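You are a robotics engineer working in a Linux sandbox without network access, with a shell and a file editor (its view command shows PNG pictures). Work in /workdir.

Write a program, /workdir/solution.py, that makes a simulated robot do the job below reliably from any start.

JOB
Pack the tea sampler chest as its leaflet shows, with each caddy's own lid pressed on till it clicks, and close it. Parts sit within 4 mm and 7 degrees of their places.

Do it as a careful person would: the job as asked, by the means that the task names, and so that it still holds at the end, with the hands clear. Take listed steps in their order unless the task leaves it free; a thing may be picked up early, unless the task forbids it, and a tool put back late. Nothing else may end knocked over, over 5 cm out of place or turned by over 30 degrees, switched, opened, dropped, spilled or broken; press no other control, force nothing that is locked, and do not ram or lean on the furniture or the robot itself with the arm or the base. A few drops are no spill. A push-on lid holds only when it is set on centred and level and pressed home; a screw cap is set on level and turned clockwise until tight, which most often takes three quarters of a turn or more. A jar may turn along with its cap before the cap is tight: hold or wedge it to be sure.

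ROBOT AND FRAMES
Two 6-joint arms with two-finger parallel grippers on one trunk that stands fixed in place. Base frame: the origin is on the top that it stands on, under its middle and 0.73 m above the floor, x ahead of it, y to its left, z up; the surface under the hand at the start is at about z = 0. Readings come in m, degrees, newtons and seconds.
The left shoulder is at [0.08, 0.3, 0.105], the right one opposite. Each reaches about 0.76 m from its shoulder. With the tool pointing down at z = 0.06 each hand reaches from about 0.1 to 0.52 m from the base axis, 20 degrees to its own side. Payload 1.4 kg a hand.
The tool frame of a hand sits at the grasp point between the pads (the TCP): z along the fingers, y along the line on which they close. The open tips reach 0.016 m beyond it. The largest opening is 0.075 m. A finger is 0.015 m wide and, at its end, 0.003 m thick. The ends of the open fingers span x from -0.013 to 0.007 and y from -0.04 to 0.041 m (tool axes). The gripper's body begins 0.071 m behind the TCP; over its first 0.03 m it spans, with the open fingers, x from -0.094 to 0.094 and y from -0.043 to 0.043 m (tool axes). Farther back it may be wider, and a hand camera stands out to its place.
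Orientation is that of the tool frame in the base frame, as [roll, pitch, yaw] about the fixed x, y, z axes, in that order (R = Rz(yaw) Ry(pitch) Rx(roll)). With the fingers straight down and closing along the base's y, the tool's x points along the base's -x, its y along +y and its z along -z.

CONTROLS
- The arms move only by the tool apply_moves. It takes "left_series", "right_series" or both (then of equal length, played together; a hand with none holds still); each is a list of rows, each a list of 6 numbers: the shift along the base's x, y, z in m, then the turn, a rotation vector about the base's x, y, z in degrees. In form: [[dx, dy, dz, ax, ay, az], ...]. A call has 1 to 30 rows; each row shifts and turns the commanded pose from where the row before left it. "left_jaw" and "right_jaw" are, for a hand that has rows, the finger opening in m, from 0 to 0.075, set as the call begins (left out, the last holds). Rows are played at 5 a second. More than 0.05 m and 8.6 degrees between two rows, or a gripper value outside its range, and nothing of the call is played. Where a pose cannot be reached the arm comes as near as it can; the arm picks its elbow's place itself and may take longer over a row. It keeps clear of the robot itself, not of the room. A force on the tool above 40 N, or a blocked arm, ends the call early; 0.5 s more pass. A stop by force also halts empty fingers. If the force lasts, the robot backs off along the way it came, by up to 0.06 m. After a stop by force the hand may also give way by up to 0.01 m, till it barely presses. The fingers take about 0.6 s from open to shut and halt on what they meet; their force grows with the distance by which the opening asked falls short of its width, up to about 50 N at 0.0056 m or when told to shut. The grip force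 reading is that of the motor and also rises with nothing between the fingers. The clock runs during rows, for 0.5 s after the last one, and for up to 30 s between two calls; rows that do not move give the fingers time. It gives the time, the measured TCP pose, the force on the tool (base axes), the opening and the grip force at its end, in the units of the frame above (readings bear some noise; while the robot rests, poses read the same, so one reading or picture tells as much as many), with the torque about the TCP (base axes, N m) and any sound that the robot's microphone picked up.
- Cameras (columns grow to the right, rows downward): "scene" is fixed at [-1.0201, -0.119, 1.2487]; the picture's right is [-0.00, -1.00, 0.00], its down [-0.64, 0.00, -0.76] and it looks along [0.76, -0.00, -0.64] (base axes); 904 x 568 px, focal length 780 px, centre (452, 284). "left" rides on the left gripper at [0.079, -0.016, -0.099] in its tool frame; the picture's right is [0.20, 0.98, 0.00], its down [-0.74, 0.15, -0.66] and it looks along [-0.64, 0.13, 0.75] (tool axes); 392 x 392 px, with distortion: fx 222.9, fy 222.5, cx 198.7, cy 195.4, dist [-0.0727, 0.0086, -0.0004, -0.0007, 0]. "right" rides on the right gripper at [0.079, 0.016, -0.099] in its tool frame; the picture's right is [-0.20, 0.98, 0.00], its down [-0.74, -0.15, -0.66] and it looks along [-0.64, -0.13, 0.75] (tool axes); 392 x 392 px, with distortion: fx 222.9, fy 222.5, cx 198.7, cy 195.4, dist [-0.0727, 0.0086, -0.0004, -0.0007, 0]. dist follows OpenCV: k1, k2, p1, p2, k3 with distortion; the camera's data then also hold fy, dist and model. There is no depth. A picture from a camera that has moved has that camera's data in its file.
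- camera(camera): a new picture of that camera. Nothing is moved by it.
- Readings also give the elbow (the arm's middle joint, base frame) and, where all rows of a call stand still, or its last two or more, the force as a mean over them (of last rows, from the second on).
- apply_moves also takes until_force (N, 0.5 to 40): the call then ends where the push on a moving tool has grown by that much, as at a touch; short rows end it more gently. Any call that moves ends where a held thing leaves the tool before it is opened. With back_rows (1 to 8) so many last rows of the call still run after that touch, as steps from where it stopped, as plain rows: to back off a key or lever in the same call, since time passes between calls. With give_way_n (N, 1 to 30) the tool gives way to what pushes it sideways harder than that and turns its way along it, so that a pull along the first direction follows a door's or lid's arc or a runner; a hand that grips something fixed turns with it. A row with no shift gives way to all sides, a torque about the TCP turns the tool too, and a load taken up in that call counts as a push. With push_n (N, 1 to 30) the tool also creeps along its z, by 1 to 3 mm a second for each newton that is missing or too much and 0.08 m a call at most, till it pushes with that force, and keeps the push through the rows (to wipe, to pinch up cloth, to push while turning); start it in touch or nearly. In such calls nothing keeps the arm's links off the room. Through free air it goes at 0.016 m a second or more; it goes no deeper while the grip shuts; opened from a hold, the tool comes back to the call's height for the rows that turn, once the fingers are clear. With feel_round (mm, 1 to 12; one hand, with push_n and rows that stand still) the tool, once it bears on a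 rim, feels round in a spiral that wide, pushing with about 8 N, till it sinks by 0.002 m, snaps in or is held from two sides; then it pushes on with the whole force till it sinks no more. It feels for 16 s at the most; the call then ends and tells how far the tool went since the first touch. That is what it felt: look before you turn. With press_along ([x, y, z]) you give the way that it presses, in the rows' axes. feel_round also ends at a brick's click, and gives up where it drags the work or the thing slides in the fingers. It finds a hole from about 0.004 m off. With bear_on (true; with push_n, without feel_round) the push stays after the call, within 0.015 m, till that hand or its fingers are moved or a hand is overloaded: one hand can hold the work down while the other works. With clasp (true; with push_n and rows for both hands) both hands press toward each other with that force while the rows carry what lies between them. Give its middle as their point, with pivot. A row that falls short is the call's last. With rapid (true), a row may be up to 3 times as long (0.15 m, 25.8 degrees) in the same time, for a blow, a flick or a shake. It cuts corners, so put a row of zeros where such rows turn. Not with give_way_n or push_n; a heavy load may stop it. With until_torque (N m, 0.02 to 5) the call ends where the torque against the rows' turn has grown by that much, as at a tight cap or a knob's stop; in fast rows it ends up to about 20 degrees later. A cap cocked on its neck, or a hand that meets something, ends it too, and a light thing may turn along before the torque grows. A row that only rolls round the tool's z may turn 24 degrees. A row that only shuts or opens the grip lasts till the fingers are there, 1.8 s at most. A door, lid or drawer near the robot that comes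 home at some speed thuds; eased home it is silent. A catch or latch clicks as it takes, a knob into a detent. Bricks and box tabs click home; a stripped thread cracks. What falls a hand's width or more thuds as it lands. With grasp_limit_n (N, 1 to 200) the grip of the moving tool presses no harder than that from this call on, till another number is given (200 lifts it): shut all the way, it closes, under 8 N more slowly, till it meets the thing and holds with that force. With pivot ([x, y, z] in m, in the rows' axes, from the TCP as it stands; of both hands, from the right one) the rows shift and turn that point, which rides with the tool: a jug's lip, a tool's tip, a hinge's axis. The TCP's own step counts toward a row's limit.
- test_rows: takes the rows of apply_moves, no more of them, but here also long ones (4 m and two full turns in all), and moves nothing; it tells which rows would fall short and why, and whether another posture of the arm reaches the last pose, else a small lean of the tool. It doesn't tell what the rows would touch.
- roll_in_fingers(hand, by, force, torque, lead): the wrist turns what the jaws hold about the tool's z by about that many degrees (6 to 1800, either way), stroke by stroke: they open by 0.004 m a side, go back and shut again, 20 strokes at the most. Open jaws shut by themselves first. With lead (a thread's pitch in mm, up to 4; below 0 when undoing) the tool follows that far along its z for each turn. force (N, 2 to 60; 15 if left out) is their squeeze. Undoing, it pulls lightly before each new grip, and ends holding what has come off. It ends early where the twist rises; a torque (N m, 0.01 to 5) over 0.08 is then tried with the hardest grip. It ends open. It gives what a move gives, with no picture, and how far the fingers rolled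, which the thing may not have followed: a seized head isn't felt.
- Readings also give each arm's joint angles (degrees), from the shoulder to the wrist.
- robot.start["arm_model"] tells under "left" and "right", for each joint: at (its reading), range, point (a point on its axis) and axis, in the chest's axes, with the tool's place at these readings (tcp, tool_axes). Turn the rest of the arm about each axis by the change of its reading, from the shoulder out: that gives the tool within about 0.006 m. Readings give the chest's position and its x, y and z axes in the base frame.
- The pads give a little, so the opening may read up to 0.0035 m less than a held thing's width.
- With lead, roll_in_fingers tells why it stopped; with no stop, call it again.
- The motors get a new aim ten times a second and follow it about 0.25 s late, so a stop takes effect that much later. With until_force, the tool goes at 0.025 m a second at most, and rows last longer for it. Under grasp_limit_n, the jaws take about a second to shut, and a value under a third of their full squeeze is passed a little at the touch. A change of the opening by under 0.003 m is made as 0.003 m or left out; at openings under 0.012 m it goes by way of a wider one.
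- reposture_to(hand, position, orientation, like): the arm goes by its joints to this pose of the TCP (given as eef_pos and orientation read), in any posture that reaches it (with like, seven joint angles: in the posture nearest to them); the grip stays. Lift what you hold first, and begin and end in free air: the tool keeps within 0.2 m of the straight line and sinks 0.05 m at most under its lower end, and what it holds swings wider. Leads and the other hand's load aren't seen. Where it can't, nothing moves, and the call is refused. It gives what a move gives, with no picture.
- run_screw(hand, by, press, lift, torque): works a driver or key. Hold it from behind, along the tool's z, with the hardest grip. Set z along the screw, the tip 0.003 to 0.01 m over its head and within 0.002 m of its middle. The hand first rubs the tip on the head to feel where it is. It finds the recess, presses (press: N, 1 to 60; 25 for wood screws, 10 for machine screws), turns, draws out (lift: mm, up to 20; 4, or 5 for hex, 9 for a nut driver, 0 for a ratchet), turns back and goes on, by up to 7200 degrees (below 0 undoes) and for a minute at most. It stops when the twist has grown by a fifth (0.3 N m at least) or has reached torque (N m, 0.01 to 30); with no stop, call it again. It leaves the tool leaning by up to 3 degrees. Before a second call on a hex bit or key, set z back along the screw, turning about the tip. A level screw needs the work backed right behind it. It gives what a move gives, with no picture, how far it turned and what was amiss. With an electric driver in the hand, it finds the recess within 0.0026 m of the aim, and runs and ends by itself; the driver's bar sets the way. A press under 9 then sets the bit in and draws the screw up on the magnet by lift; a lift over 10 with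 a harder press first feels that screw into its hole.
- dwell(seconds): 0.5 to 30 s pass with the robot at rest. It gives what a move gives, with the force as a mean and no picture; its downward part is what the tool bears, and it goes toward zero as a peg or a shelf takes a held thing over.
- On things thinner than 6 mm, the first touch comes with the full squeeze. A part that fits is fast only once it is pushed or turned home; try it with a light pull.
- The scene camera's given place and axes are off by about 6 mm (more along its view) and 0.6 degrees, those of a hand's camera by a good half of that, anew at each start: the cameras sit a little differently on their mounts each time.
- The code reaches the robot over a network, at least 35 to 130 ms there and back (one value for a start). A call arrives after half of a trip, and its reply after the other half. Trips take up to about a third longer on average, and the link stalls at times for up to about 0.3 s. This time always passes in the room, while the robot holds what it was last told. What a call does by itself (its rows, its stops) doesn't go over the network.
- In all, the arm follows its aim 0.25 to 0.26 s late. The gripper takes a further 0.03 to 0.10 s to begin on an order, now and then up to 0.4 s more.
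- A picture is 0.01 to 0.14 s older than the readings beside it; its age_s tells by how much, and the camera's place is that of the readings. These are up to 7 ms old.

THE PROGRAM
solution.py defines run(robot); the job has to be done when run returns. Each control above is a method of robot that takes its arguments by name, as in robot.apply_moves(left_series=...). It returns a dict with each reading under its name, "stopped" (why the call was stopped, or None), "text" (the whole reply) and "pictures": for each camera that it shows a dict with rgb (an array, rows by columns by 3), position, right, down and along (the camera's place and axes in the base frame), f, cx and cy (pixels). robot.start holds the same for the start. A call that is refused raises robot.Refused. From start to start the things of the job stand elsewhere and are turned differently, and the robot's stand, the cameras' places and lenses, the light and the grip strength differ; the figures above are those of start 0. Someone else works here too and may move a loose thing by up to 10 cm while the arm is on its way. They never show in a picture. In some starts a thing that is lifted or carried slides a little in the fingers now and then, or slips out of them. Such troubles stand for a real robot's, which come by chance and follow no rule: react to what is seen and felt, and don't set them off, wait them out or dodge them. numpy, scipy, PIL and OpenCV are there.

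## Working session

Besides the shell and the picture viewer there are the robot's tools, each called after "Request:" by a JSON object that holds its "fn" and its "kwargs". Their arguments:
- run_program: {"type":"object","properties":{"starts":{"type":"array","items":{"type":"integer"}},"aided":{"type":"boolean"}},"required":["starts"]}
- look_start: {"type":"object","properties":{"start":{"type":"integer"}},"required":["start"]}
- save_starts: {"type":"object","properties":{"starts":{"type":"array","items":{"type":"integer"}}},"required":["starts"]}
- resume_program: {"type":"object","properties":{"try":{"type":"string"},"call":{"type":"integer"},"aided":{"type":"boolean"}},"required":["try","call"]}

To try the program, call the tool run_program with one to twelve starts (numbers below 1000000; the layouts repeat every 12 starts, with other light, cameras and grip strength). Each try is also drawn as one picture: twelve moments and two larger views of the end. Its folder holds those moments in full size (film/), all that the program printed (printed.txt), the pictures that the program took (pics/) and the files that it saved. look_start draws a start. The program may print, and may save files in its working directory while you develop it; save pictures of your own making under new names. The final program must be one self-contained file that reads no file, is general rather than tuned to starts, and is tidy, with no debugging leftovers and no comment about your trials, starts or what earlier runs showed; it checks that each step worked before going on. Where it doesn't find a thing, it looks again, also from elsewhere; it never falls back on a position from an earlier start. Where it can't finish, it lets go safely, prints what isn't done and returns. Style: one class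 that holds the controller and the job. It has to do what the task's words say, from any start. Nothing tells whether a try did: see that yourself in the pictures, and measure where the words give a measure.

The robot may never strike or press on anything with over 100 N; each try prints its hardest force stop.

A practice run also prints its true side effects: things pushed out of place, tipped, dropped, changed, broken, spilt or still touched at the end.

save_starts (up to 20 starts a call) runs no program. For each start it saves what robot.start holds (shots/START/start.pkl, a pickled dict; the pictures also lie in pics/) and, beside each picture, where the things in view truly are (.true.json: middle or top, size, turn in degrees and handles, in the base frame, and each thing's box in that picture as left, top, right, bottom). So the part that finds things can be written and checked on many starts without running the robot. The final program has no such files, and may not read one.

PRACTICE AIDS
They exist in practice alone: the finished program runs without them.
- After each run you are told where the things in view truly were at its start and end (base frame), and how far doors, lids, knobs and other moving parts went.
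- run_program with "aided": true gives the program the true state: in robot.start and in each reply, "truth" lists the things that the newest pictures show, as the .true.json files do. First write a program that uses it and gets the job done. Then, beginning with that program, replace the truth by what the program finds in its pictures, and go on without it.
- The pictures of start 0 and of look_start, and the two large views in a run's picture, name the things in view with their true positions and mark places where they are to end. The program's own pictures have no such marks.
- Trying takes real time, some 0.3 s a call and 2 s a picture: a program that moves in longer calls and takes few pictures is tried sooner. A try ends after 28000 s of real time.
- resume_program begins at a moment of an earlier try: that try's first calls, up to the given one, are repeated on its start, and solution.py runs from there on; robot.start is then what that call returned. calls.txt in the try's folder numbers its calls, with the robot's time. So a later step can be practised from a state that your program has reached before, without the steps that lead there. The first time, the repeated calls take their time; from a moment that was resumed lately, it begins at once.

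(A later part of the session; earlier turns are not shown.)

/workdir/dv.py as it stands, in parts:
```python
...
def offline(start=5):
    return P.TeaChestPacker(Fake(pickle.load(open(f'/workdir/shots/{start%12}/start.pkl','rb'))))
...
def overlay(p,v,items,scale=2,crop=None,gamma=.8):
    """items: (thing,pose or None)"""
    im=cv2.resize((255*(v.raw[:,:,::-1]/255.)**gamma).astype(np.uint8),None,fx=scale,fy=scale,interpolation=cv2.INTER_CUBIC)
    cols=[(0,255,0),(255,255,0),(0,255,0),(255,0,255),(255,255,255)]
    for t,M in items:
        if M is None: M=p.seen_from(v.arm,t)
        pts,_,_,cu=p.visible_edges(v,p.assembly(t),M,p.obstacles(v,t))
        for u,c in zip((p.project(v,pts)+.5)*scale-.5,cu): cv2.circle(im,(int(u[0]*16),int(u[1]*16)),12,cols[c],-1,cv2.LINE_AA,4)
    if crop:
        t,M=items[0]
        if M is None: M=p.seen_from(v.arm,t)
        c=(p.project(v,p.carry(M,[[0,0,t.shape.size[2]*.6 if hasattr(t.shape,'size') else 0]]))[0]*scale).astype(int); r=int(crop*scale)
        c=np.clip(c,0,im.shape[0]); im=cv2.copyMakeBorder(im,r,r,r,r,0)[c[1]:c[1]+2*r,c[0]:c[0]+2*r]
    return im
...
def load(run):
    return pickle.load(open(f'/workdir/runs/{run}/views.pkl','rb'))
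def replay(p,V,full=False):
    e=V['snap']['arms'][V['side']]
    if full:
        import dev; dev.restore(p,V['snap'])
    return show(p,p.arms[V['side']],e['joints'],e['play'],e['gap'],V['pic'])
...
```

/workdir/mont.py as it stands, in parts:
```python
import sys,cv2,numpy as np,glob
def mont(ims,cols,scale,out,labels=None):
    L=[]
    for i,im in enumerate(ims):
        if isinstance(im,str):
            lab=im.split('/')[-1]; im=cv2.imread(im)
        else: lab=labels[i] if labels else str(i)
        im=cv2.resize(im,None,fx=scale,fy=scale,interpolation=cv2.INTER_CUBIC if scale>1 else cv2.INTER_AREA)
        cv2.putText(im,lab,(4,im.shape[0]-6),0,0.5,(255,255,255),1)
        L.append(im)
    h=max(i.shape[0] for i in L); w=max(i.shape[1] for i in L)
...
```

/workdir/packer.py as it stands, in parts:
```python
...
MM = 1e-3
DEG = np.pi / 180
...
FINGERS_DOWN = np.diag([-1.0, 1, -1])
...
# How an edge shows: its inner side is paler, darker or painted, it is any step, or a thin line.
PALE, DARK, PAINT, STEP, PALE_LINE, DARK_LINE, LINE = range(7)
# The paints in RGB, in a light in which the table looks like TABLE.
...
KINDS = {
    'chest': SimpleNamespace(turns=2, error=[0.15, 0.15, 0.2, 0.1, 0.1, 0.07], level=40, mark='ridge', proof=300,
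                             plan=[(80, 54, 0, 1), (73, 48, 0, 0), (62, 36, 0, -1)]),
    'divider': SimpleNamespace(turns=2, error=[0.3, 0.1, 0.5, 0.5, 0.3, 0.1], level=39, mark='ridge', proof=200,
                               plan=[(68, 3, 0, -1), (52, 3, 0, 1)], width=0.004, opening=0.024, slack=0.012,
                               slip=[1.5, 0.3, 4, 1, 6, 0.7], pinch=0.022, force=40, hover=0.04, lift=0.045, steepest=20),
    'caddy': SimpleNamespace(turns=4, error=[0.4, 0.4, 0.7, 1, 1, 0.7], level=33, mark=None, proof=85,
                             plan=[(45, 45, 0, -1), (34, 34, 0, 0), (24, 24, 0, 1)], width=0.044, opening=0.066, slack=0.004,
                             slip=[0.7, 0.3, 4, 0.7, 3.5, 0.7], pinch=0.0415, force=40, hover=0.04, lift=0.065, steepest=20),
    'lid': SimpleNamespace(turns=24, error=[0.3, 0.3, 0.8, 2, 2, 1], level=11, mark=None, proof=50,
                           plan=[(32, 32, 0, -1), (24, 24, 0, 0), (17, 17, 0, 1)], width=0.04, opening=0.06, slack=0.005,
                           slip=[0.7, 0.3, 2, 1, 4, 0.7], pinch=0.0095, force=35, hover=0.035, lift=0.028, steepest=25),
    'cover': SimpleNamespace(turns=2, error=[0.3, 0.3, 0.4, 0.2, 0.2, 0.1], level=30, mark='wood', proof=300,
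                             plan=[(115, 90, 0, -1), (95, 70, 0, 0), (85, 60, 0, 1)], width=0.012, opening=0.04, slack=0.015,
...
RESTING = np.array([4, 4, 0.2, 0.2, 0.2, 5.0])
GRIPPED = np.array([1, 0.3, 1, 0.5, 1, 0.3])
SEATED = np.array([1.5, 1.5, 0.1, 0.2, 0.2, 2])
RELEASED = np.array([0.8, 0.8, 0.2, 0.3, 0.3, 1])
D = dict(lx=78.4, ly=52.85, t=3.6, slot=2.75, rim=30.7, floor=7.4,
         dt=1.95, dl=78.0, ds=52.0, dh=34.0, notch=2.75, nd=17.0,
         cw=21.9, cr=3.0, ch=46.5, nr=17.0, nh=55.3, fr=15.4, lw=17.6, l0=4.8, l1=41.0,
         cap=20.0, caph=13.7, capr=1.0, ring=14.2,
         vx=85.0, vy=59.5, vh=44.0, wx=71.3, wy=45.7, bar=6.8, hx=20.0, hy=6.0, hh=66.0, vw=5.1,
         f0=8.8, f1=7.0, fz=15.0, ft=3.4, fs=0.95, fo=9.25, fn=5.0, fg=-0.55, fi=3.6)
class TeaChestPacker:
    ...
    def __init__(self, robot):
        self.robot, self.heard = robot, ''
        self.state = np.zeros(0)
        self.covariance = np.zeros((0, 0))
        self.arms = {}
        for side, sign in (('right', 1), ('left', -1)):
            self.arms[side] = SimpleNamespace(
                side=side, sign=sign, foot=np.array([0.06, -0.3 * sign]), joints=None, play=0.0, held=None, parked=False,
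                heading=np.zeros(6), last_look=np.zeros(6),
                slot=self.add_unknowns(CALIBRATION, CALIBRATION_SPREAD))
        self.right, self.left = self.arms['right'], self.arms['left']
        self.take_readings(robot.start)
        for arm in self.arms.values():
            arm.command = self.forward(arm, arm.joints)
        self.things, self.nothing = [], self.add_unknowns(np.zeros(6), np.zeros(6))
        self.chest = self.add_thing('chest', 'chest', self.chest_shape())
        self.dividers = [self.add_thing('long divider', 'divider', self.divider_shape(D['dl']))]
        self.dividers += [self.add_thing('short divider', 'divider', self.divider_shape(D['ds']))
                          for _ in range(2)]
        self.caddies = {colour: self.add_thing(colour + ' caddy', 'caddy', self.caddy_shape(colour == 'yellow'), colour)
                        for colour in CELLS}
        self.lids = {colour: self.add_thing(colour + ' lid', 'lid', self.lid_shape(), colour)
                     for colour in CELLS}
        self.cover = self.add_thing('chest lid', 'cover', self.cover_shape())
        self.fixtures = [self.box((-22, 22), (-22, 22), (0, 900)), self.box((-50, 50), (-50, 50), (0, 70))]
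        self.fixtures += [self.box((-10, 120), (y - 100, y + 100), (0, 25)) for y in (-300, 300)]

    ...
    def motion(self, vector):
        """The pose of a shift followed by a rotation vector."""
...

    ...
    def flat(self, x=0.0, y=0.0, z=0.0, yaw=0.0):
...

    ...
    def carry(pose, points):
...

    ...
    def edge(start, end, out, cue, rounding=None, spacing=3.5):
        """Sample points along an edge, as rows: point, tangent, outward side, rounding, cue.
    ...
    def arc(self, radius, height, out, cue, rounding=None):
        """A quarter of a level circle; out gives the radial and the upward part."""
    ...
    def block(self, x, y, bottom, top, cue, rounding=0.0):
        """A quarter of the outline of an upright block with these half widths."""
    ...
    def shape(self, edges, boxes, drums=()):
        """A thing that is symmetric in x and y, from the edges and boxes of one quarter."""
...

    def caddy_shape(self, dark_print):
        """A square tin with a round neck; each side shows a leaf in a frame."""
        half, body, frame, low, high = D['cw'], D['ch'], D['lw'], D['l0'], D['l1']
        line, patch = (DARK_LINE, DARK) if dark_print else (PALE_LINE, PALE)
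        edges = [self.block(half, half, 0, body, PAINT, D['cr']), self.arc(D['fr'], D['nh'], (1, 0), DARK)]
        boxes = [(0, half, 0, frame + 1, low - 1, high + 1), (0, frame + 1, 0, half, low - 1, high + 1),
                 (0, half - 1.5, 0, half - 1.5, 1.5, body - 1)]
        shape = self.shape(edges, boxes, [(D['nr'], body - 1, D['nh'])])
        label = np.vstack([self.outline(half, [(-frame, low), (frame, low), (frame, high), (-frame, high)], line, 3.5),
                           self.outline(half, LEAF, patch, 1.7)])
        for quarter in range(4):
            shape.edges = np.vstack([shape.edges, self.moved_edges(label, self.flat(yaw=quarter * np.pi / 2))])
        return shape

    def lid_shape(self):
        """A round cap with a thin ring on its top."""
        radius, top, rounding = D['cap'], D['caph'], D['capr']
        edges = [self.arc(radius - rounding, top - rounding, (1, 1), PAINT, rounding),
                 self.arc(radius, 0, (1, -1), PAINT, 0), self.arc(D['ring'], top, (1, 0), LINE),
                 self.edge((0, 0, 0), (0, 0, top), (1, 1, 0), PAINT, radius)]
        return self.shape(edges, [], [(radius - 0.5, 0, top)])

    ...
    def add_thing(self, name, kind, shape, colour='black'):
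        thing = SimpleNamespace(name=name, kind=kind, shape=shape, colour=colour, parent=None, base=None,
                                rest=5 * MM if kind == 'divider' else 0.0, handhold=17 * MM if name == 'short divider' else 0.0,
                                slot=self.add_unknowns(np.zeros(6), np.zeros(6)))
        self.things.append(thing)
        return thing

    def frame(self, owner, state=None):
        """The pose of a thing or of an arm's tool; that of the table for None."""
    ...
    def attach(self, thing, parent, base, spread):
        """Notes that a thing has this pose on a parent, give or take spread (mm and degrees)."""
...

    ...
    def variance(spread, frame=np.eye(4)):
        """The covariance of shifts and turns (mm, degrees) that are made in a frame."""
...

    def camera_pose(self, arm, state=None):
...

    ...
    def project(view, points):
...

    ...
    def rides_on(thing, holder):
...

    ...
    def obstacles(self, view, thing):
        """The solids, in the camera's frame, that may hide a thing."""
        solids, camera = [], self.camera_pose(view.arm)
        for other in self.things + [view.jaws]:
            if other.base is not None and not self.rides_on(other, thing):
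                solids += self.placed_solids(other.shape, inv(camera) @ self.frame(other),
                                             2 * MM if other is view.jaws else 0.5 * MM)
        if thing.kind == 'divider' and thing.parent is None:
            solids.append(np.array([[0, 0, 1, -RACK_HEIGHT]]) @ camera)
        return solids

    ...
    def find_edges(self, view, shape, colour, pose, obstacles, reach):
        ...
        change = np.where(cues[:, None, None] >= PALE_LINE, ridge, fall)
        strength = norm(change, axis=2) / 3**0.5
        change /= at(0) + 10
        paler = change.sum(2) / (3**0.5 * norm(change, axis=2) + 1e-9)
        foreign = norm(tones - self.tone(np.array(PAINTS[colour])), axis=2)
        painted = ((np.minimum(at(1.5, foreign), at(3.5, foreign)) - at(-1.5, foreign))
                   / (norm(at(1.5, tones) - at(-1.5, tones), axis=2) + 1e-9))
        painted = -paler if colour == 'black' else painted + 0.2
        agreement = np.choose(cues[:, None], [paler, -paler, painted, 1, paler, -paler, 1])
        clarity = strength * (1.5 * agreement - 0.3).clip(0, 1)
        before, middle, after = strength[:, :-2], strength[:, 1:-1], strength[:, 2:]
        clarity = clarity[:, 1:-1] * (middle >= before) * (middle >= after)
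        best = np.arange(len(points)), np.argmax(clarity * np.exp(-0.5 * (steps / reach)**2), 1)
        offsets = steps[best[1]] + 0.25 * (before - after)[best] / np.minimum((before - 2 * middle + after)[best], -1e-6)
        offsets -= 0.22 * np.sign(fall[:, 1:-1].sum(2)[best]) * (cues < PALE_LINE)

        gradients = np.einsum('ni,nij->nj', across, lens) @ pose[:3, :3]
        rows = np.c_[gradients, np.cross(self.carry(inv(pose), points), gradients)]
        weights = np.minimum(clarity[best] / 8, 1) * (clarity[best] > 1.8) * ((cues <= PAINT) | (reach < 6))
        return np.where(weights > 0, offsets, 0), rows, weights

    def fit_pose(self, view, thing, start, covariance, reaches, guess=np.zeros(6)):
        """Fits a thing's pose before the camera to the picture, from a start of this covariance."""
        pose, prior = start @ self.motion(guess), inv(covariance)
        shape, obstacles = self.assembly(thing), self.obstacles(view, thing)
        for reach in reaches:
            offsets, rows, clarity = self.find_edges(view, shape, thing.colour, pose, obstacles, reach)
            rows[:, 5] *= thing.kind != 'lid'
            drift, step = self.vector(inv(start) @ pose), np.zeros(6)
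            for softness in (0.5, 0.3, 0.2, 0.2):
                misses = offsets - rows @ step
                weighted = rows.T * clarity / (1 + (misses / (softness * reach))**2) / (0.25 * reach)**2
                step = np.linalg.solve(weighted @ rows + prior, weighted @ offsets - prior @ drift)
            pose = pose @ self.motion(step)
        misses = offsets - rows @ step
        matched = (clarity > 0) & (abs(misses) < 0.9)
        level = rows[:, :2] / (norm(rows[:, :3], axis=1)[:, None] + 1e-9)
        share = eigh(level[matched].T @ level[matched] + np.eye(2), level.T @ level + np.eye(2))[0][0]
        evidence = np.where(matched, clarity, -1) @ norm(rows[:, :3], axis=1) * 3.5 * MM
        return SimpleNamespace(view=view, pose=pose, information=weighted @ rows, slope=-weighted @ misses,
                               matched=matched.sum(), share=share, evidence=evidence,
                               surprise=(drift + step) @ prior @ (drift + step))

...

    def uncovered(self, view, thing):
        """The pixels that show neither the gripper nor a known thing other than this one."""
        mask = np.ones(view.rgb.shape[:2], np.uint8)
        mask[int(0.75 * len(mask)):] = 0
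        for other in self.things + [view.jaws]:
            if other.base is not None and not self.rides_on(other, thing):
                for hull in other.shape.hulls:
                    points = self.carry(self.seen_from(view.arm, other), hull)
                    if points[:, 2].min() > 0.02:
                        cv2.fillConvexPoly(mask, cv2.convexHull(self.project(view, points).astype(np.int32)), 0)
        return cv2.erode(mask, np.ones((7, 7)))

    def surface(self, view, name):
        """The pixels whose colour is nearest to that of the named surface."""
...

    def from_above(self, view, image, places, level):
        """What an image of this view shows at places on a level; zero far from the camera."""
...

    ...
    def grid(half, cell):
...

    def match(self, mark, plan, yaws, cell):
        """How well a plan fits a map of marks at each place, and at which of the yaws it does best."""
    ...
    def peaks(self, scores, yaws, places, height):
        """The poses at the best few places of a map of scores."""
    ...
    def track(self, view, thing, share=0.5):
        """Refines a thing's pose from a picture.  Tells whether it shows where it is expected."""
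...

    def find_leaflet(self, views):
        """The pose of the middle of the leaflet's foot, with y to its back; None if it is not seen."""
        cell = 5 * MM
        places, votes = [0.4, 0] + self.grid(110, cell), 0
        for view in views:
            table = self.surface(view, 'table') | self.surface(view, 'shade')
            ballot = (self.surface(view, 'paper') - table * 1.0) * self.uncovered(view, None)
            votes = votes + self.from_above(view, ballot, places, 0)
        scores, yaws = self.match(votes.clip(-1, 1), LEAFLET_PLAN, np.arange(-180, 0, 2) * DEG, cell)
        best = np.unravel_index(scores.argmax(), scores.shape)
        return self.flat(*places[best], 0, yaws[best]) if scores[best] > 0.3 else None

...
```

Request:
{"fn": "run_program", "kwargs": {"starts": [12,15,17,19], "aided": true}}

```text
start 12: the program ran to its end; ended at 371 s after 217 calls; force stops 0; side effects: none; picture: runs/022_start12/film.png
truly, at the start (base frame, m): sampler chest middle [0.371, -0.062, 0.02], turned -41.0 degrees; long divider middle [0.165, -0.124, 0.022], turned -34.0 degrees; short divider middle [0.129, -0.179, 0.022], turned -34.0 degrees; short divider middle [0.147, -0.152, 0.022], turned -34.0 degrees; small red caddy middle [0.266, 0.162, 0.028], turned -49.0 degrees; small yellow caddy middle [0.19, -0.031, 0.028], turned -11.0 degrees; small green caddy middle [0.294, 0.274, 0.028], turned -24.0 degrees; small blue caddy middle [0.111, 0.056, 0.028], turned -30.0 degrees; small purple caddy middle [0.352, 0.111, 0.028], turned -18.0 degrees; small black caddy middle [0.198, 0.104, 0.028], turned -68.0 degrees; glazed chest lid middle [0.554, -0.183, 0.033], turned -46.0 degrees; red caddy lid middle [0.345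, -0.343, 0.007], turned -75.0 degrees; yellow caddy lid middle [0.483, -0.359, 0.007], turned -24.0 degrees; green caddy lid middle [0.387, -0.244, 0.007], turned -30.0 degrees; blue caddy lid middle [0.495, -0.269, 0.007], turned -34.0 degrees; purple caddy lid middle [0.42, -0.307, 0.007], turned -62.0 degrees
truly, at the end (base frame, m): sampler chest middle [0.37, -0.061, 0.02], turned -41.0 degrees; long divider middle [0.37, -0.061, 0.023], turned 139.0 degrees; short divider middle [0.13, -0.172, 0.016], turned -31.0 degrees; short divider middle [0.339, -0.081, 0.042], turned -130.0 degrees; small red caddy middle [0.266, 0.162, 0.028], turned -49.0 degrees; small yellow caddy middle [0.356, -0.107, 0.07], turned -69.0 degrees; small green caddy middle [0.294, 0.274, 0.028], turned -24.0 degrees; small blue caddy middle [0.214, -0.031, 0.028], turned 71.0 degrees; small purple caddy middle [0.352, 0.111, 0.028], turned -18.0 degrees; small black caddy middle [0.413, -0.055, 0.061], turned -45.0 degrees; glazed chest lid middle [0.565, -0.181, 0.033], turned -47.0 degrees; red caddy lid middle [0.46, -0.34, 0.015], turned -4.0 degrees; yellow caddy lid middle [0.484, -0.359, 0.007], turned -24.0 degrees; green caddy lid middle [0.387, -0.244, 0.007], turned -30.0 degrees; blue caddy lid middle [0.78, -0.602, 0.02], turned 130.0 degrees; purple caddy lid middle [0.451, -0.235, 0.007], turned -44.0 degrees
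v 26 short divider roll 0 share 0.2 ([0.128, -0.175, 0.016], 90)
v 34 short divider roll 0 share 1.0 ([0.13, -0.172, 0.016], 90)
v 39 yellow caddy roll 0 share 0.8 ([0.326, -0.019, 0.07], 8)
v 44 blue caddy roll 0 share 0.6 ([0.214, -0.031, 0.028], 0)
v 49 black caddy roll 0 share 1.0 ([0.413, -0.055, 0.061], 100)
v 54 red lid roll 75 share 0.3 ([0.464, -0.339, 0.016], 148)
v 59 purple lid roll 75 share 0.5 ([0.452, -0.236, 0.007], 180)
v 64 blue lid roll 75 share 0.3 ([0.78, -0.602, 0.02], 90)

start 15: the program ran to its end; ended at 321 s after 208 calls; force stops 0; side effects: none; picture: runs/022_start15/film.png
truly, at the start (base frame, m): sampler chest middle [0.312, -0.278, 0.02], turned -34.0 degrees; long divider middle [0.153, -0.137, 0.022], turned -51.0 degrees; short divider middle [0.102, -0.179, 0.022], turned -51.0 degrees; short divider middle [0.127, -0.158, 0.022], turned -51.0 degrees; small red caddy middle [0.251, 0.024, 0.028], turned -50.0 degrees; small yellow caddy middle [0.283, -0.102, 0.028], turned -56.0 degrees; small green caddy middle [0.187, 0.094, 0.028], turned -25.0 degrees; small blue caddy middle [0.132, -0.012, 0.028], turned -26.0 degrees; small purple caddy middle [0.329, -0.041, 0.028], turned -64.0 degrees; small black caddy middle [0.209, -0.062, 0.028], turned -47.0 degrees; glazed chest lid middle [0.61, -0.311, 0.033], turned -38.0 degrees; red caddy lid middle [0.353, -0.554, 0.007], turned -38.0 degrees; yellow caddy lid middle [0.55, -0.501, 0.007], turned -69.0 degrees; green caddy lid middle [0.253, -0.416, 0.007], turned -64.0 degrees; blue caddy lid middle [0.489, -0.416, 0.007], turned -46.0 degrees; purple caddy lid middle [0.448, -0.463, 0.007], turned -69.0 degrees
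truly, at the end (base frame, m): sampler chest middle [0.389, -0.242, 0.02], turned -34.0 degrees; long divider middle [0.238, -0.171, 0.002], turned -88.0 degrees; short divider middle [0.099, -0.184, 0.022], turned -50.0 degrees; short divider middle [0.389, -0.211, 0.031], turned -158.0 degrees; small yellow caddy middle [0.365, -0.146, 0.06], turned 56.0 degrees; small green caddy middle [0.187, 0.094, 0.028], turned -25.0 degrees; small blue caddy middle [0.408, -0.272, 0.034], turned 135.0 degrees; small purple caddy middle [0.329, -0.041, 0.028], turned -64.0 degrees; small black caddy middle [0.395, -0.109, 0.022], turned -122.0 degrees; glazed chest lid middle [0.61, -0.311, 0.033], turned -38.0 degrees; red caddy lid middle [0.474, -0.479, 0.007], turned 59.0 degrees; yellow caddy lid middle [0.55, -0.501, 0.007], turned -69.0 degrees; green caddy lid middle [0.262, -0.359, 0.007], turned -60.0 degrees; blue caddy lid middle [0.507, -0.393, 0.007], turned -49.0 degrees; purple caddy lid middle [0.435, -0.422, 0.007], turned -56.0 degrees; black caddy lid middle [0.401, -0.399, 0.007], turned -66.0 degrees
v 19 long divider roll 0 share 0.5 ([0.238, -0.171, 0.002], 90)
v 23 short divider roll 0 share None ([0.1, -0.183, 0.022], 11)
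v 27 short divider roll 0 share 1.0 ([0.36, -0.191, 0.031], 85)
v 32 black caddy roll 60 share 0.8 ([0.395, -0.11, 0.022], 90)
v 37 yellow caddy roll 35 share 0.7 ([0.365, -0.146, 0.06], 99)
v 42 blue caddy roll 35 share 0.9 ([0.408, -0.272, 0.034], 180)
v 47 red lid roll 75 share 0.6 ([0.464, -0.486, 0.016], 149)
v 52 purple lid roll 0 share 0.4 ([0.435, -0.422, 0.007], 0)
v 57 green lid roll 0 share 0.3 ([0.262, -0.359, 0.007], 0)
v 62 blue lid roll 0 share 0.2 ([0.507, -0.393, 0.007], 0)

start 17: the program ran to its end; ended at 347 s after 215 calls; force stops 0; side effects: none; picture: runs/022_start17/film.png
truly, at the start (base frame, m): sampler chest middle [0.337, -0.238, 0.02], turned -54.0 degrees; long divider middle [0.177, -0.116, 0.022], turned -62.0 degrees; short divider middle [0.119, -0.148, 0.022], turned -62.0 degrees; short divider middle [0.148, -0.132, 0.022], turned -62.0 degrees; small red caddy middle [0.281, 0.021, 0.028], turned -49.0 degrees; small yellow caddy middle [0.259, -0.084, 0.028], turned -42.0 degrees; small green caddy middle [0.248, 0.142, 0.028], turned -60.0 degrees; small blue caddy middle [0.164, 0.076, 0.028], turned -27.0 degrees; small purple caddy middle [0.359, -0.104, 0.028], turned -47.0 degrees; small black caddy middle [0.222, -0.028, 0.028], turned -36.0 degrees; glazed chest lid middle [0.573, -0.334, 0.033], turned -52.0 degrees; yellow caddy lid middle [0.538, -0.476, 0.007], turned -51.0 degrees; green caddy lid middle [0.344, -0.425, 0.007], turned -62.0 degrees; blue caddy lid middle [0.479, -0.404, 0.007], turned -53.0 degrees; purple caddy lid middle [0.44, -0.45, 0.007], turned -52.0 degrees; black caddy lid middle [0.429, -0.355, 0.007], turned -57.0 degrees
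truly, at the end (base frame, m): sampler chest middle [0.338, -0.237, 0.02], turned -54.0 degrees; long divider middle [0.338, -0.238, 0.023], turned 126.0 degrees; short divider middle [0.18, -0.141, 0.031], turned -84.0 degrees; short divider middle [0.227, -0.143, 0.002], turned -62.0 degrees; small red caddy middle [0.281, 0.021, 0.028], turned -49.0 degrees; small yellow caddy middle [0.241, -0.076, 0.022], turned 126.0 degrees; small green caddy middle [0.248, 0.142, 0.028], turned -60.0 degrees; small blue caddy middle [0.164, 0.076, 0.028], turned -27.0 degrees; small purple caddy middle [0.36, -0.12, 0.028], turned -50.0 degrees; small black caddy middle [0.298, -0.22, 0.047], turned -54.0 degrees; glazed chest lid middle [0.595, -0.336, 0.033], turned -52.0 degrees; red caddy lid middle [0.456, -0.593, 0.007], turned -67.0 degrees; yellow caddy lid middle [0.477, -0.322, 0.007], turned 26.0 degrees; green caddy lid middle [0.344, -0.425, 0.007], turned -62.0 degrees; blue caddy lid middle [0.479, -0.404, 0.007], turned -53.0 degrees; purple caddy lid middle [0.413, -0.401, 0.007], turned 10.0 degrees
v 23 short divider roll 0 share 0.4 ([0.181, -0.141, 0.031], 0)
v 27 short divider roll 0 share 0.5 ([0.231, -0.142, 0.002], 90)
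v 32 yellow caddy roll 35 share 0.5 ([0.241, -0.075, 0.022], 90)
v 38 black caddy roll 35 share 0.6 ([0.298, -0.22, 0.047], 153)
v 43 purple caddy roll 0 share 0.2 ([0.36, -0.12, 0.028], 0)
v 48 red lid roll 75 share 0.2 ([0.456, -0.593, 0.007], 180)
v 53 purple lid roll 75 share 0.5 ([0.413, -0.401, 0.007], 180)
v 58 yellow lid roll 0 share 0.6 ([0.477, -0.322, 0.007], 0)
v 63 black lid roll 0 share 0.3 None

start 19: the program ran to its end; ended at 379 s after 219 calls; force stops 0; side effects: none; picture: runs/022_start19/film.png
truly, at the start (base frame, m): sampler chest middle [0.326, -0.148, 0.02], turned -45.0 degrees; long divider middle [0.176, -0.158, 0.022], turned -54.0 degrees; short divider middle [0.123, -0.197, 0.022], turned -54.0 degrees; short divider middle [0.15, -0.178, 0.022], turned -54.0 degrees; small red caddy middle [0.284, 0.106, 0.028], turned -58.0 degrees; small yellow caddy middle [0.268, -0.008, 0.028], turned -48.0 degrees; small green caddy middle [0.211, 0.16, 0.028], turned -33.0 degrees; small blue caddy middle [0.096, 0.089, 0.028], turned -28.0 degrees; small purple caddy middle [0.369, -0.016, 0.028], turned -57.0 degrees; small black caddy middle [0.17, -0.006, 0.028], turned -62.0 degrees; glazed chest lid middle [0.567, -0.247, 0.033], turned -36.0 degrees; red caddy lid middle [0.45, -0.486, 0.007], turned -14.0 degrees; yellow caddy lid middle [0.533, -0.422, 0.007], turned -61.0 degrees; green caddy lid middle [0.259, -0.341, 0.007], turned -22.0 degrees; blue caddy lid middle [0.5, -0.351, 0.007], turned -68.0 degrees; purple caddy lid middle [0.359, -0.329, 0.007], turned -59.0 degrees
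truly, at the end (base frame, m): sampler chest middle [0.325, -0.147, 0.02], turned -45.0 degrees; long divider middle [0.325, -0.147, 0.023], turned 135.0 degrees; short divider middle [0.131, -0.187, 0.016], turned -54.0 degrees; short divider middle [0.16, -0.173, 0.019], turned -82.0 degrees; small red caddy middle [0.284, 0.106, 0.028], turned -58.0 degrees; small yellow caddy middle [0.34, -0.122, 0.05], turned 135.0 degrees; small green caddy middle [0.211, 0.16, 0.028], turned -33.0 degrees; small blue caddy middle [0.252, -0.08, 0.051], turned 41.0 degrees; small purple caddy middle [0.369, -0.016, 0.028], turned -57.0 degrees; small black caddy middle [0.223, -0.031, 0.022], turned 99.0 degrees; glazed chest lid middle [0.569, -0.245, 0.033], turned -35.0 degrees; red caddy lid middle [0.528, -0.348, 0.007], turned -112.0 degrees; yellow caddy lid middle [0.533, -0.422, 0.007], turned -61.0 degrees; green caddy lid middle [0.333, -0.31, 0.014], turned 54.0 degrees; blue caddy lid middle [0.593, -0.421, 0.02], turned -148.0 degrees; purple caddy lid middle [0.359, -0.329, 0.007], turned -59.0 degrees
v 26 short divider roll 0 share 0.4 ([0.131, -0.186, 0.016], 90)
v 30 short divider roll 0 share 0.5 ([0.131, -0.187, 0.016], 90)
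v 35 black caddy roll 0 share 0.6 ([0.228, -0.032, 0.022], 90)
v 40 yellow caddy roll 0 share 1.0 ([0.34, -0.122, 0.05], 50)
v 45 blue caddy roll 0 share 0.8 ([0.252, -0.08, 0.051], 49)
v 50 green lid roll 75 share 0.3 ([0.333, -0.31, 0.014], 23)
v 55 blue lid roll 75 share 0.2 ([0.593, -0.421, 0.02], 90)
v 60 red lid roll 75 share 0.4 ([0.528, -0.348, 0.007], 180)
v 65 black lid roll 75 share 0.1 None
```

```bash
cd /workdir && python - <<'E'
from dv import *
ims=[];labs=[]
for st,idx in ((12,(26,34)),(15,(19,23,27)),(17,(23,27)),(19,(30,))):
    V=load(f'022_start{st}')
    for i in idx:
        ims.append(V[i]['pic']['rgb'][:290,:,::-1].copy()); labs.append(f'{st}:{i}')
mont(ims,4,1,'v/a.png',labs)
p=offline(0); ims=[];labs=[]
for st,idx in ((12,(54,59)),(15,(47,52)),(17,(48,53,63)),(19,(50,55,60,65))):
    V=load(f'022_start{st}')
    for i in idx:
        v=replay(p,V[i],True); t=p.things[V[i]['drop']]
        c=[x for k in range(3) for x in V[i+k]['truth'] if x['name']==t.colour+' caddy lid']
        P3=c[0]['centre'] if c else p.frame(t)[:3,3]
        u=p.project(v,p.carry(inv(p.camera_pose(v.arm)),P3)).astype(int).clip(40,350)
        ims.append(v.raw[u[1]-40:u[1]+40,u[0]-40:u[0]+40,::-1].copy()); labs.append(f'{st}:{i}')
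mont(ims,6,2.5,'v/b.png',labs)
E
```

```text
(no output)
```

View /workdir/v/a.png

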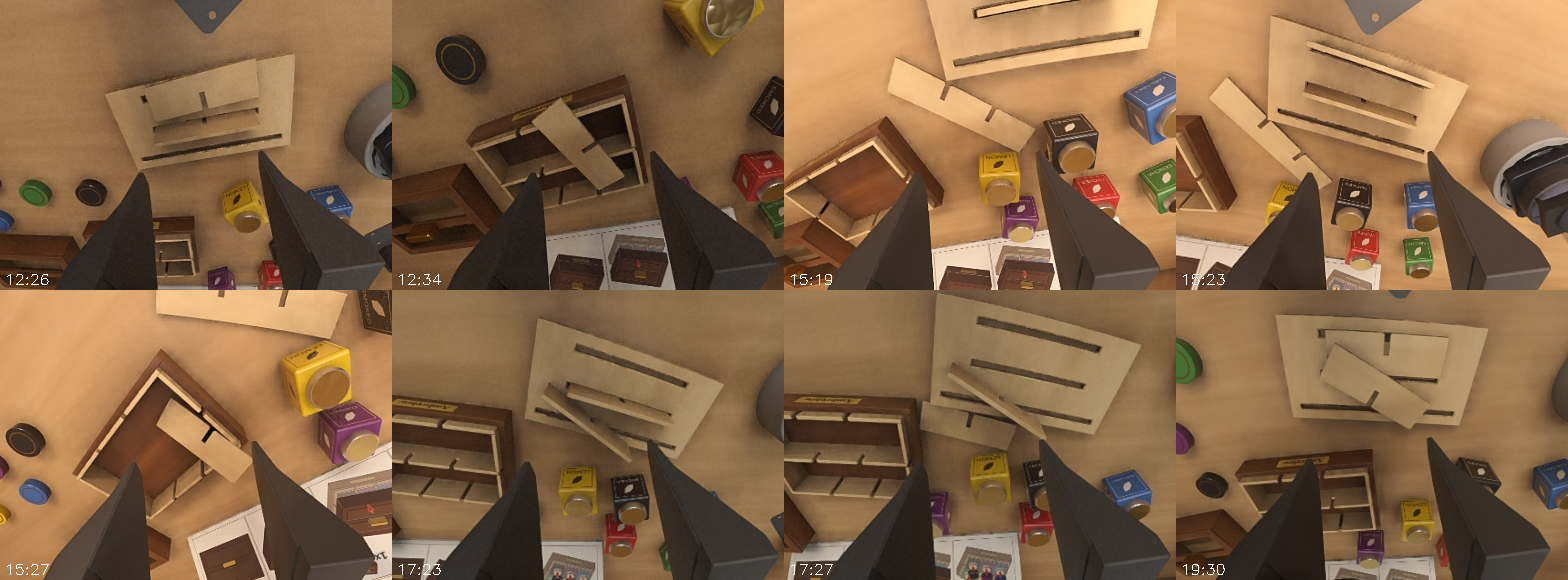

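View /workdir/v/b.png

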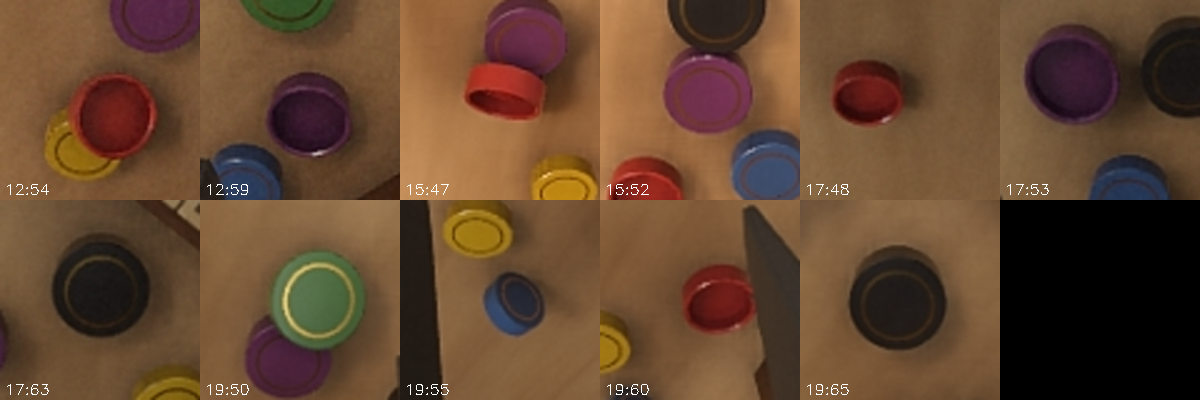

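```bash
cd /workdir && cp packer.py packer_v3.py && python - <<'E'
s=open('packer.py').read()
def rep(a,b,n=1):
    global s
    assert s.count(a)==n,(a,s.count(a))
    s=s.replace(a,b)
rep("PALE, DARK, PAINT, STEP, PALE_LINE, DARK_LINE, LINE = range(7)","PALE, DARK, PAINT, BORDER, STEP, PALE_LINE, DARK_LINE, LINE = range(8)")
rep("[paler, -paler, painted, 1, paler, -paler, 1]","[paler, -paler, painted, 1, 1, paler, -paler, 1]")
rep("((cues <= PAINT) | (reach < 6))","((cues < STEP) | (reach < 6))")
rep("matched = (clarity > 0) & (abs(misses) < 0.9)","matched = (clarity > 0) & (abs(misses) < max(0.9, 0.25 * reach))")
rep('''    def caddy_shape(self''','''    def board_shape(self, x):
        """A divider in any posture, when only its outline and its notches tell."""
        y, top, notch = D['dt'], D['dh'], D['notch']
        sides, mouth = ([(notch, -1)], 0) if x < 60 else ([(25.5 - notch, 1), (25.5 + notch, -1)], top)
        edges = [self.block(x, y, 0, top, BORDER)]
        edges += [self.edge((side, y, mouth), (side, y, top / 2), (out, 0, 0), PALE, spacing=1.5) for side, out in sides]
        return self.shape(edges, [(0, x, 0, y, 0, top)])

    def caddy_shape(self''')
rep('''                 self.edge((0, 0, 0), (0, 0, top), (1, 1, 0), PAINT, radius)]''','''                 self.edge((0, 0, 0), (0, 0, top), (1, 1, 0), PAINT, radius), self.arc(D['lin'], 0, (1, 0), DARK)]''')
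rep("ring=14.2,","ring=14.2, lin=17.6,")
rep("if thing.kind == 'divider' and thing.parent is None:\n            solids.append","if thing.kind == 'divider' and thing.parent is None and not thing.fallen:\n            solids.append")
rep("parent=None, base=None,\n","parent=None, base=None, fallen=False,\n")
rep('''    def uncovered(self, view, thing):
        """The pixels that show neither the gripper nor a known thing other than this one."""''','''    def uncovered(self, view, thing, things=None):
        """The pixels that show neither the gripper nor one of the known things, other than this one."""''')
rep('''        for other in self.things + [view.jaws]:
            if other.base is not None and not self.rides_on(other, thing):
                for hull''','''        for other in (things or self.things) + [view.jaws]:
            if other.base is not None and not self.rides_on(other, thing):
                for hull''')
rep('''    def find_leaflet(self''','''    def tumbled_poses(self, view, thing):
        """Rough poses, in any posture and at any height, at which a view may show a fallen thing."""
        kind, camera, cell = KINDS[thing.kind], self.camera_pose(view.arm), 2 * MM
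        places = camera[:2, 3] + 0.12 * camera[:2, 2] / norm(camera[:2, 2]) + self.grid(120, cell)
        shown = self.uncovered(view, thing, [other for other in self.things if other.kind == 'divider' == thing.kind
                                             or other.name.startswith(thing.colour)])
        poses = []
        if thing.kind == 'divider':
            light, half = np.log(view.rgb.mean(2) + 10), thing.shape.size[0] / MM
            rims = (cv2.morphologyEx(light, cv2.MORPH_GRADIENT, np.ones((3, 3))) / 0.1 - 0.3).clip(0, 1)
            for level, width in [(level, width) for level in (0.004, 0.018, 0.032, 0.046) for width in (17, 11)]:
                mark = cv2.GaussianBlur(self.from_above(view, np.where(shown, rims, 0.3), places, level), (0, 0), 0.8)
                plan = [(half + 3, width + 2, 0, 1), (half - 3, width - 2, 0, 0), (half - 6, width - 5, 0, -1)]
                rolls = (-90, 90) if width == 17 else (-150, -120, -60, -30, 0, 30, 60, 120, 150, 180)
                poses += [pose @ self.motion([0, 0, 0, roll * DEG, 0, 0]) for roll in rolls for pose in
                          self.peaks(*self.match(mark, plan, np.arange(-90, 90, 4) * DEG, cell), places, level)]
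        else:
            mark = self.from_above(view, self.surface(view, kind.mark or thing.colour) * shown, places, kind.level * MM)
            for peak in self.peaks(*self.match(mark, kind.plan, [0.0], cell), places, kind.level * MM)[:2]:
                ray = peak[:3, 3] - camera[:3, 3]
                for height in (0.02, 0.06):
                    middle = camera[:3, 3] + ray * (height - camera[2, 3]) / ray[2]
                    turns = Rotation.random(kind.postures, self.chance).as_matrix()
                    poses += [self.pose(turn, middle) for turn in (np.eye(3), FINGERS_DOWN, *turns)]
        return [pose @ self.flat(z=-thing.shape.size[2] / 2) for pose in poses]

    def rummage(self, views, thing):
        """Seeks a fallen thing in any posture, by what several pictures agree on.  Tells whether it was found."""
        middle, claims = self.flat(z=thing.shape.size[2] / 2), []
        loose, noise = self.variance(TUMBLED, middle), self.variance(RELEASED, middle)
        for view in views:
            poses = [inv(self.camera_pose(view.arm)) @ pose for pose in self.tumbled_poses(view, thing)]
            for reaches, kept in (((10, 7), 60), ((7, 5, 3, 2), 6)):
                fits = [self.fit_pose(view, thing, pose, loose, reaches) for pose in poses]
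                poses = [fit.pose for fit in sorted(fits, key=lambda fit: -fit.evidence)[:kept]]
            for pose in poses:
                pose, covariance, evidence = self.camera_pose(view.arm) @ pose, loose, 0.0
                for other in sorted(views, key=lambda other: other is not view):
                    camera = self.camera_pose(other.arm)
                    fit = self.fit_pose(other, thing, inv(camera) @ pose, covariance, (5, 3, 2, 2))
                    pose, covariance = camera @ fit.pose, inv(fit.information + inv(covariance)) + noise
                    evidence += fit.evidence
                claims.append((evidence, pose))
        self.claims = claims
        evidence, pose = max(claims, key=lambda claim: claim[0], default=(0, None))
        if evidence < 2 * KINDS[thing.kind].proof:
            return False
        self.attach(thing, None, pose, TUMBLED / 4)
        return sum(self.track(view, thing) for view in views) > 0

    def find_leaflet(self''')
rep("GRIPPED =","TUMBLED = np.array([15, 15, 15, 20, 20, 20.0])\nGRIPPED =")
rep("SimpleNamespace(turns=4, error","SimpleNamespace(turns=4, postures=250, error")
rep("SimpleNamespace(turns=24, error","SimpleNamespace(turns=24, postures=50, error")
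rep("'cover': SimpleNamespace(turns=2, error","'cover': SimpleNamespace(turns=2, postures=250, error")
rep("self.robot, self.heard = robot, ''","self.robot, self.heard, self.chance = robot, '', np.random.default_rng(0)")
open('packer.py','w').write(s)
E
cat > t46.py <<'E'
from dv import *
import sys,time
cases=[]
for st in (12,15,17,19):
    V=load(f'022_start{st}')
    cases+=[(st,V,i,v['drop']) for i,v in enumerate(V) if 'drop' in v]
cases+=[(44,load('021_start44'),41,5),(30,load('020_start30'),32,9)]
ims=[];labs=[]
for st,V,i,k in cases:
    p=offline(0); t=p.things[k]
    if t.kind!=sys.argv[1] or len(sys.argv)>2 and f'{st}:{i}' not in sys.argv[2:]: continue
    replay(p,V[i+2],True); vs=[replay(p,V[i+j]) for j in range(3)]; t.fallen=True
    if t.kind=='divider': t.shape=p.board_shape(t.shape.size[0]/MM)
    t0=time.time(); ok=p.rummage(vs,t); E=p.frame(t); mid=p.carry(E,[0,0,t.shape.size[2]/2])
    c=[x for j in range(3) for x in V[i+j]['truth'] if x['name'].replace('small ','').replace('caddy lid','lid')==t.name]
    x=min(c,key=lambda x:norm(x['centre']-mid)) if c else None
    cl=sorted(p.claims,key=lambda c:-c[0]); other=[e for e,M in cl if M[:3,2]@cl[0][1][:3,2]<.9 or norm(M[:3,3]-cl[0][1][:3,3])>.01]
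    print(f'{st}:{i}',t.name,ok,'%.0fs'%(time.time()-t0),'ev',cl and round(cl[0][0]),'next',other and round(other[0]),'tilt',round(np.arccos(E[2,2])/DEG),x and x['tilt'],'err',x and ((mid-x['centre'])*1e3).round(),flush=True)
    ims.append(overlay(p,vs[0],[(t,None)],1.5,crop=65 if t.kind!='lid' else 35)); labs.append(f'{st}:{i}')
mont(ims,7,1,f'v/{sys.argv[1]}.png',labs)
E
export OMP_NUM_THREADS=1; python t46.py caddy > o1.txt & python t46.py divider; python t46.py lid; wait; cat o1.txt
```

```text
12:26 short divider True 25s ev 1008 next [] tilt 81 90 err [8. 1. 0.]
12:34 short divider True 23s ev 640 next 452 tilt 93 90 err [ 7.  2. -1.]
15:19 long divider True 29s ev 1357 next 735 tilt 82 90 err [-5.  5. -2.]
15:23 short divider True 24s ev 826 next 711 tilt 99 0 err [107. -34. -17.]
15:27 short divider True 25s ev 880 next 827 tilt 94 11 err [131.  42. -22.]
17:23 short divider False 25s ev 295 next 280 tilt 0 0 err [ 16. -11.  -5.]
17:27 short divider True 25s ev 654 next 615 tilt 98 90 err [-12.  -1.  -0.]
19:26 short divider True 25s ev 813 next 321 tilt 89 90 err [-0.  4.  0.]
19:30 short divider True 24s ev 931 next [] tilt 77 86 err [-1.  6.  0.]
12:54 red lid True 5s ev 458 next [] tilt 148 148 err [10.  2. -2.]
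12:59 purple lid True 2s ev 335 next [] tilt 179 180 err [ 9.  2. -3.]
12:64 blue lid False 0s ev [] next [] tilt 0 90 err [-259.  340.  -13.]
12:39 yellow caddy True 30s ev 776 next 69 tilt 8 8 err [6. 2. 0.]Traceback (most recent call last):
  File "/workdir/t46.py", line 19, in <module>
    ims.append(overlay(p,vs[0],[(t,None)],1.5,crop=65 if t.kind!='lid' else 35)); labs.append(f'{st}:{i}')
               ~~~~~~~^^^^^^^^^^^^^^^^^^^^^^^^^^^^^^^^^^^^^^^^^^^^^^^^^^^^^^^^^
  File "/workdir/dv.py", line 22, in overlay
    for u,c in zip((p.project(v,pts)+.5)*scale-.5,cu): cv2.circle(im,(int(u[0]*16),int(u[1]*16)),12,cols[c],-1,cv2.LINE_AA,4)
                                                                                                    ~~~~^^^
IndexError: list index out of range
Traceback (most recent call last):
  File "/workdir/t46.py", line 19, in <module>
    ims.append(overlay(p,vs[0],[(t,None)],1.5,crop=65 if t.kind!='lid' else 35)); labs.append(f'{st}:{i}')
               ~~~~~~~^^^^^^^^^^^^^^^^^^^^^^^^^^^^^^^^^^^^^^^^^^^^^^^^^^^^^^^^^
  File "/workdir/dv.py", line 22, in overlay
    for u,c in zip((p.project(v,pts)+.5)*scale-.5,cu): cv2.circle(im,(int(u[0]*16),int(u[1]*16)),12,cols[c],-1,cv2.LINE_AA,4)
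                                                                                                    ~~~~^^^
IndexError: list index out of range
```

```bash
cd /workdir && sed -i 's/cols=\[(0,255,0),(255,255,0),(0,255,0),(255,0,255),(255,255,255)\]/cols=[(0,255,0),(255,255,0),(0,255,0),(255,0,255),(255,0,255)]+[(255,255,255)]*3/' dv.py; export OMP_NUM_THREADS=1; python t46.py caddy > o1.txt & python t46.py lid; wait; cat o1.txt
```

```text
12:54 red lid True 6s ev 458 next [] tilt 148 148 err [10.  2. -2.]
12:59 purple lid True 3s ev 335 next [] tilt 179 180 err [ 9.  2. -3.]
12:64 blue lid False 0s ev [] next [] tilt 0 90 err [-259.  340.  -13.]
15:47 red lid True 4s ev 459 next 424 tilt 149 149 err [-4.  3. -1.]
15:52 purple lid True 4s ev 200 next 96 tilt 23 0 err [-4.  6. -0.]
15:57 green lid True 4s ev 767 next 100 tilt 0 0 err [-6.  2. -0.]
15:62 blue lid True 5s ev 286 next 219 tilt 0 0 err [-5.  5. -0.]
17:48 red lid True 5s ev 311 next 63 tilt 178 180 err [-20.  -8.  -1.]
17:53 purple lid True 4s ev 481 next 6 tilt 177 180 err [-17.  -7.  -2.]
17:58 yellow lid True 4s ev 254 next 185 tilt 3 0 err [-15.  -6.  -1.]
17:63 black lid True 5s ev 497 next -129 tilt 0 None err None
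19:50 green lid True 5s ev 394 next -236 tilt 19 23 err [ 0.  6. -1.]
19:55 blue lid True 5s ev 293 next 253 tilt 94 90 err [2. 7. 0.]
19:60 red lid True 3s ev 202 next [] tilt 179 180 err [ 4.  6. -4.]
19:65 black lid True 5s ev 467 next 144 tilt 0 None err None
12:39 yellow caddy True 29s ev 776 next 69 tilt 8 8 err [6. 2. 0.]
12:44 blue caddy True 31s ev 984 next 566 tilt 1 0 err [ 6.  3. -2.]
12:49 black caddy True 28s ev 211 next 17 tilt 100 100 err [6. 4. 1.]
15:32 black caddy True 33s ev 865 next 243 tilt 90 90 err [-9.  5.  0.]
15:37 yellow caddy True 30s ev 1022 next -158 tilt 99 99 err [-8.  4.  0.]
15:42 blue caddy True 29s ev 835 next [] tilt 179 180 err [-6.  5. -0.]
17:32 yellow caddy True 32s ev 1051 next 346 tilt 89 90 err [-12.  -2.  -1.]
17:38 black caddy False 32s ev -9 next -31 tilt 0 153 err [ 20.  51. -19.]
17:43 purple caddy True 24s ev 689 next 185 tilt 1 0 err [-13.  -5.  -1.]
19:35 black caddy True 28s ev 1048 next 225 tilt 90 90 err [-3.  5.  1.]
19:40 yellow caddy True 29s ev 765 next 288 tilt 51 50 err [-1.  7. -1.]
19:45 blue caddy True 29s ev 1146 next -84 tilt 49 49 err [-2.  5.  1.]
44:41 yellow caddy True 30s ev 1086 next 434 tilt 59 58 err [-4.  5. -0.]
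30:32 black caddy True 32s ev 438 next 27 tilt 88 90 err [6. 4. 1.]
```

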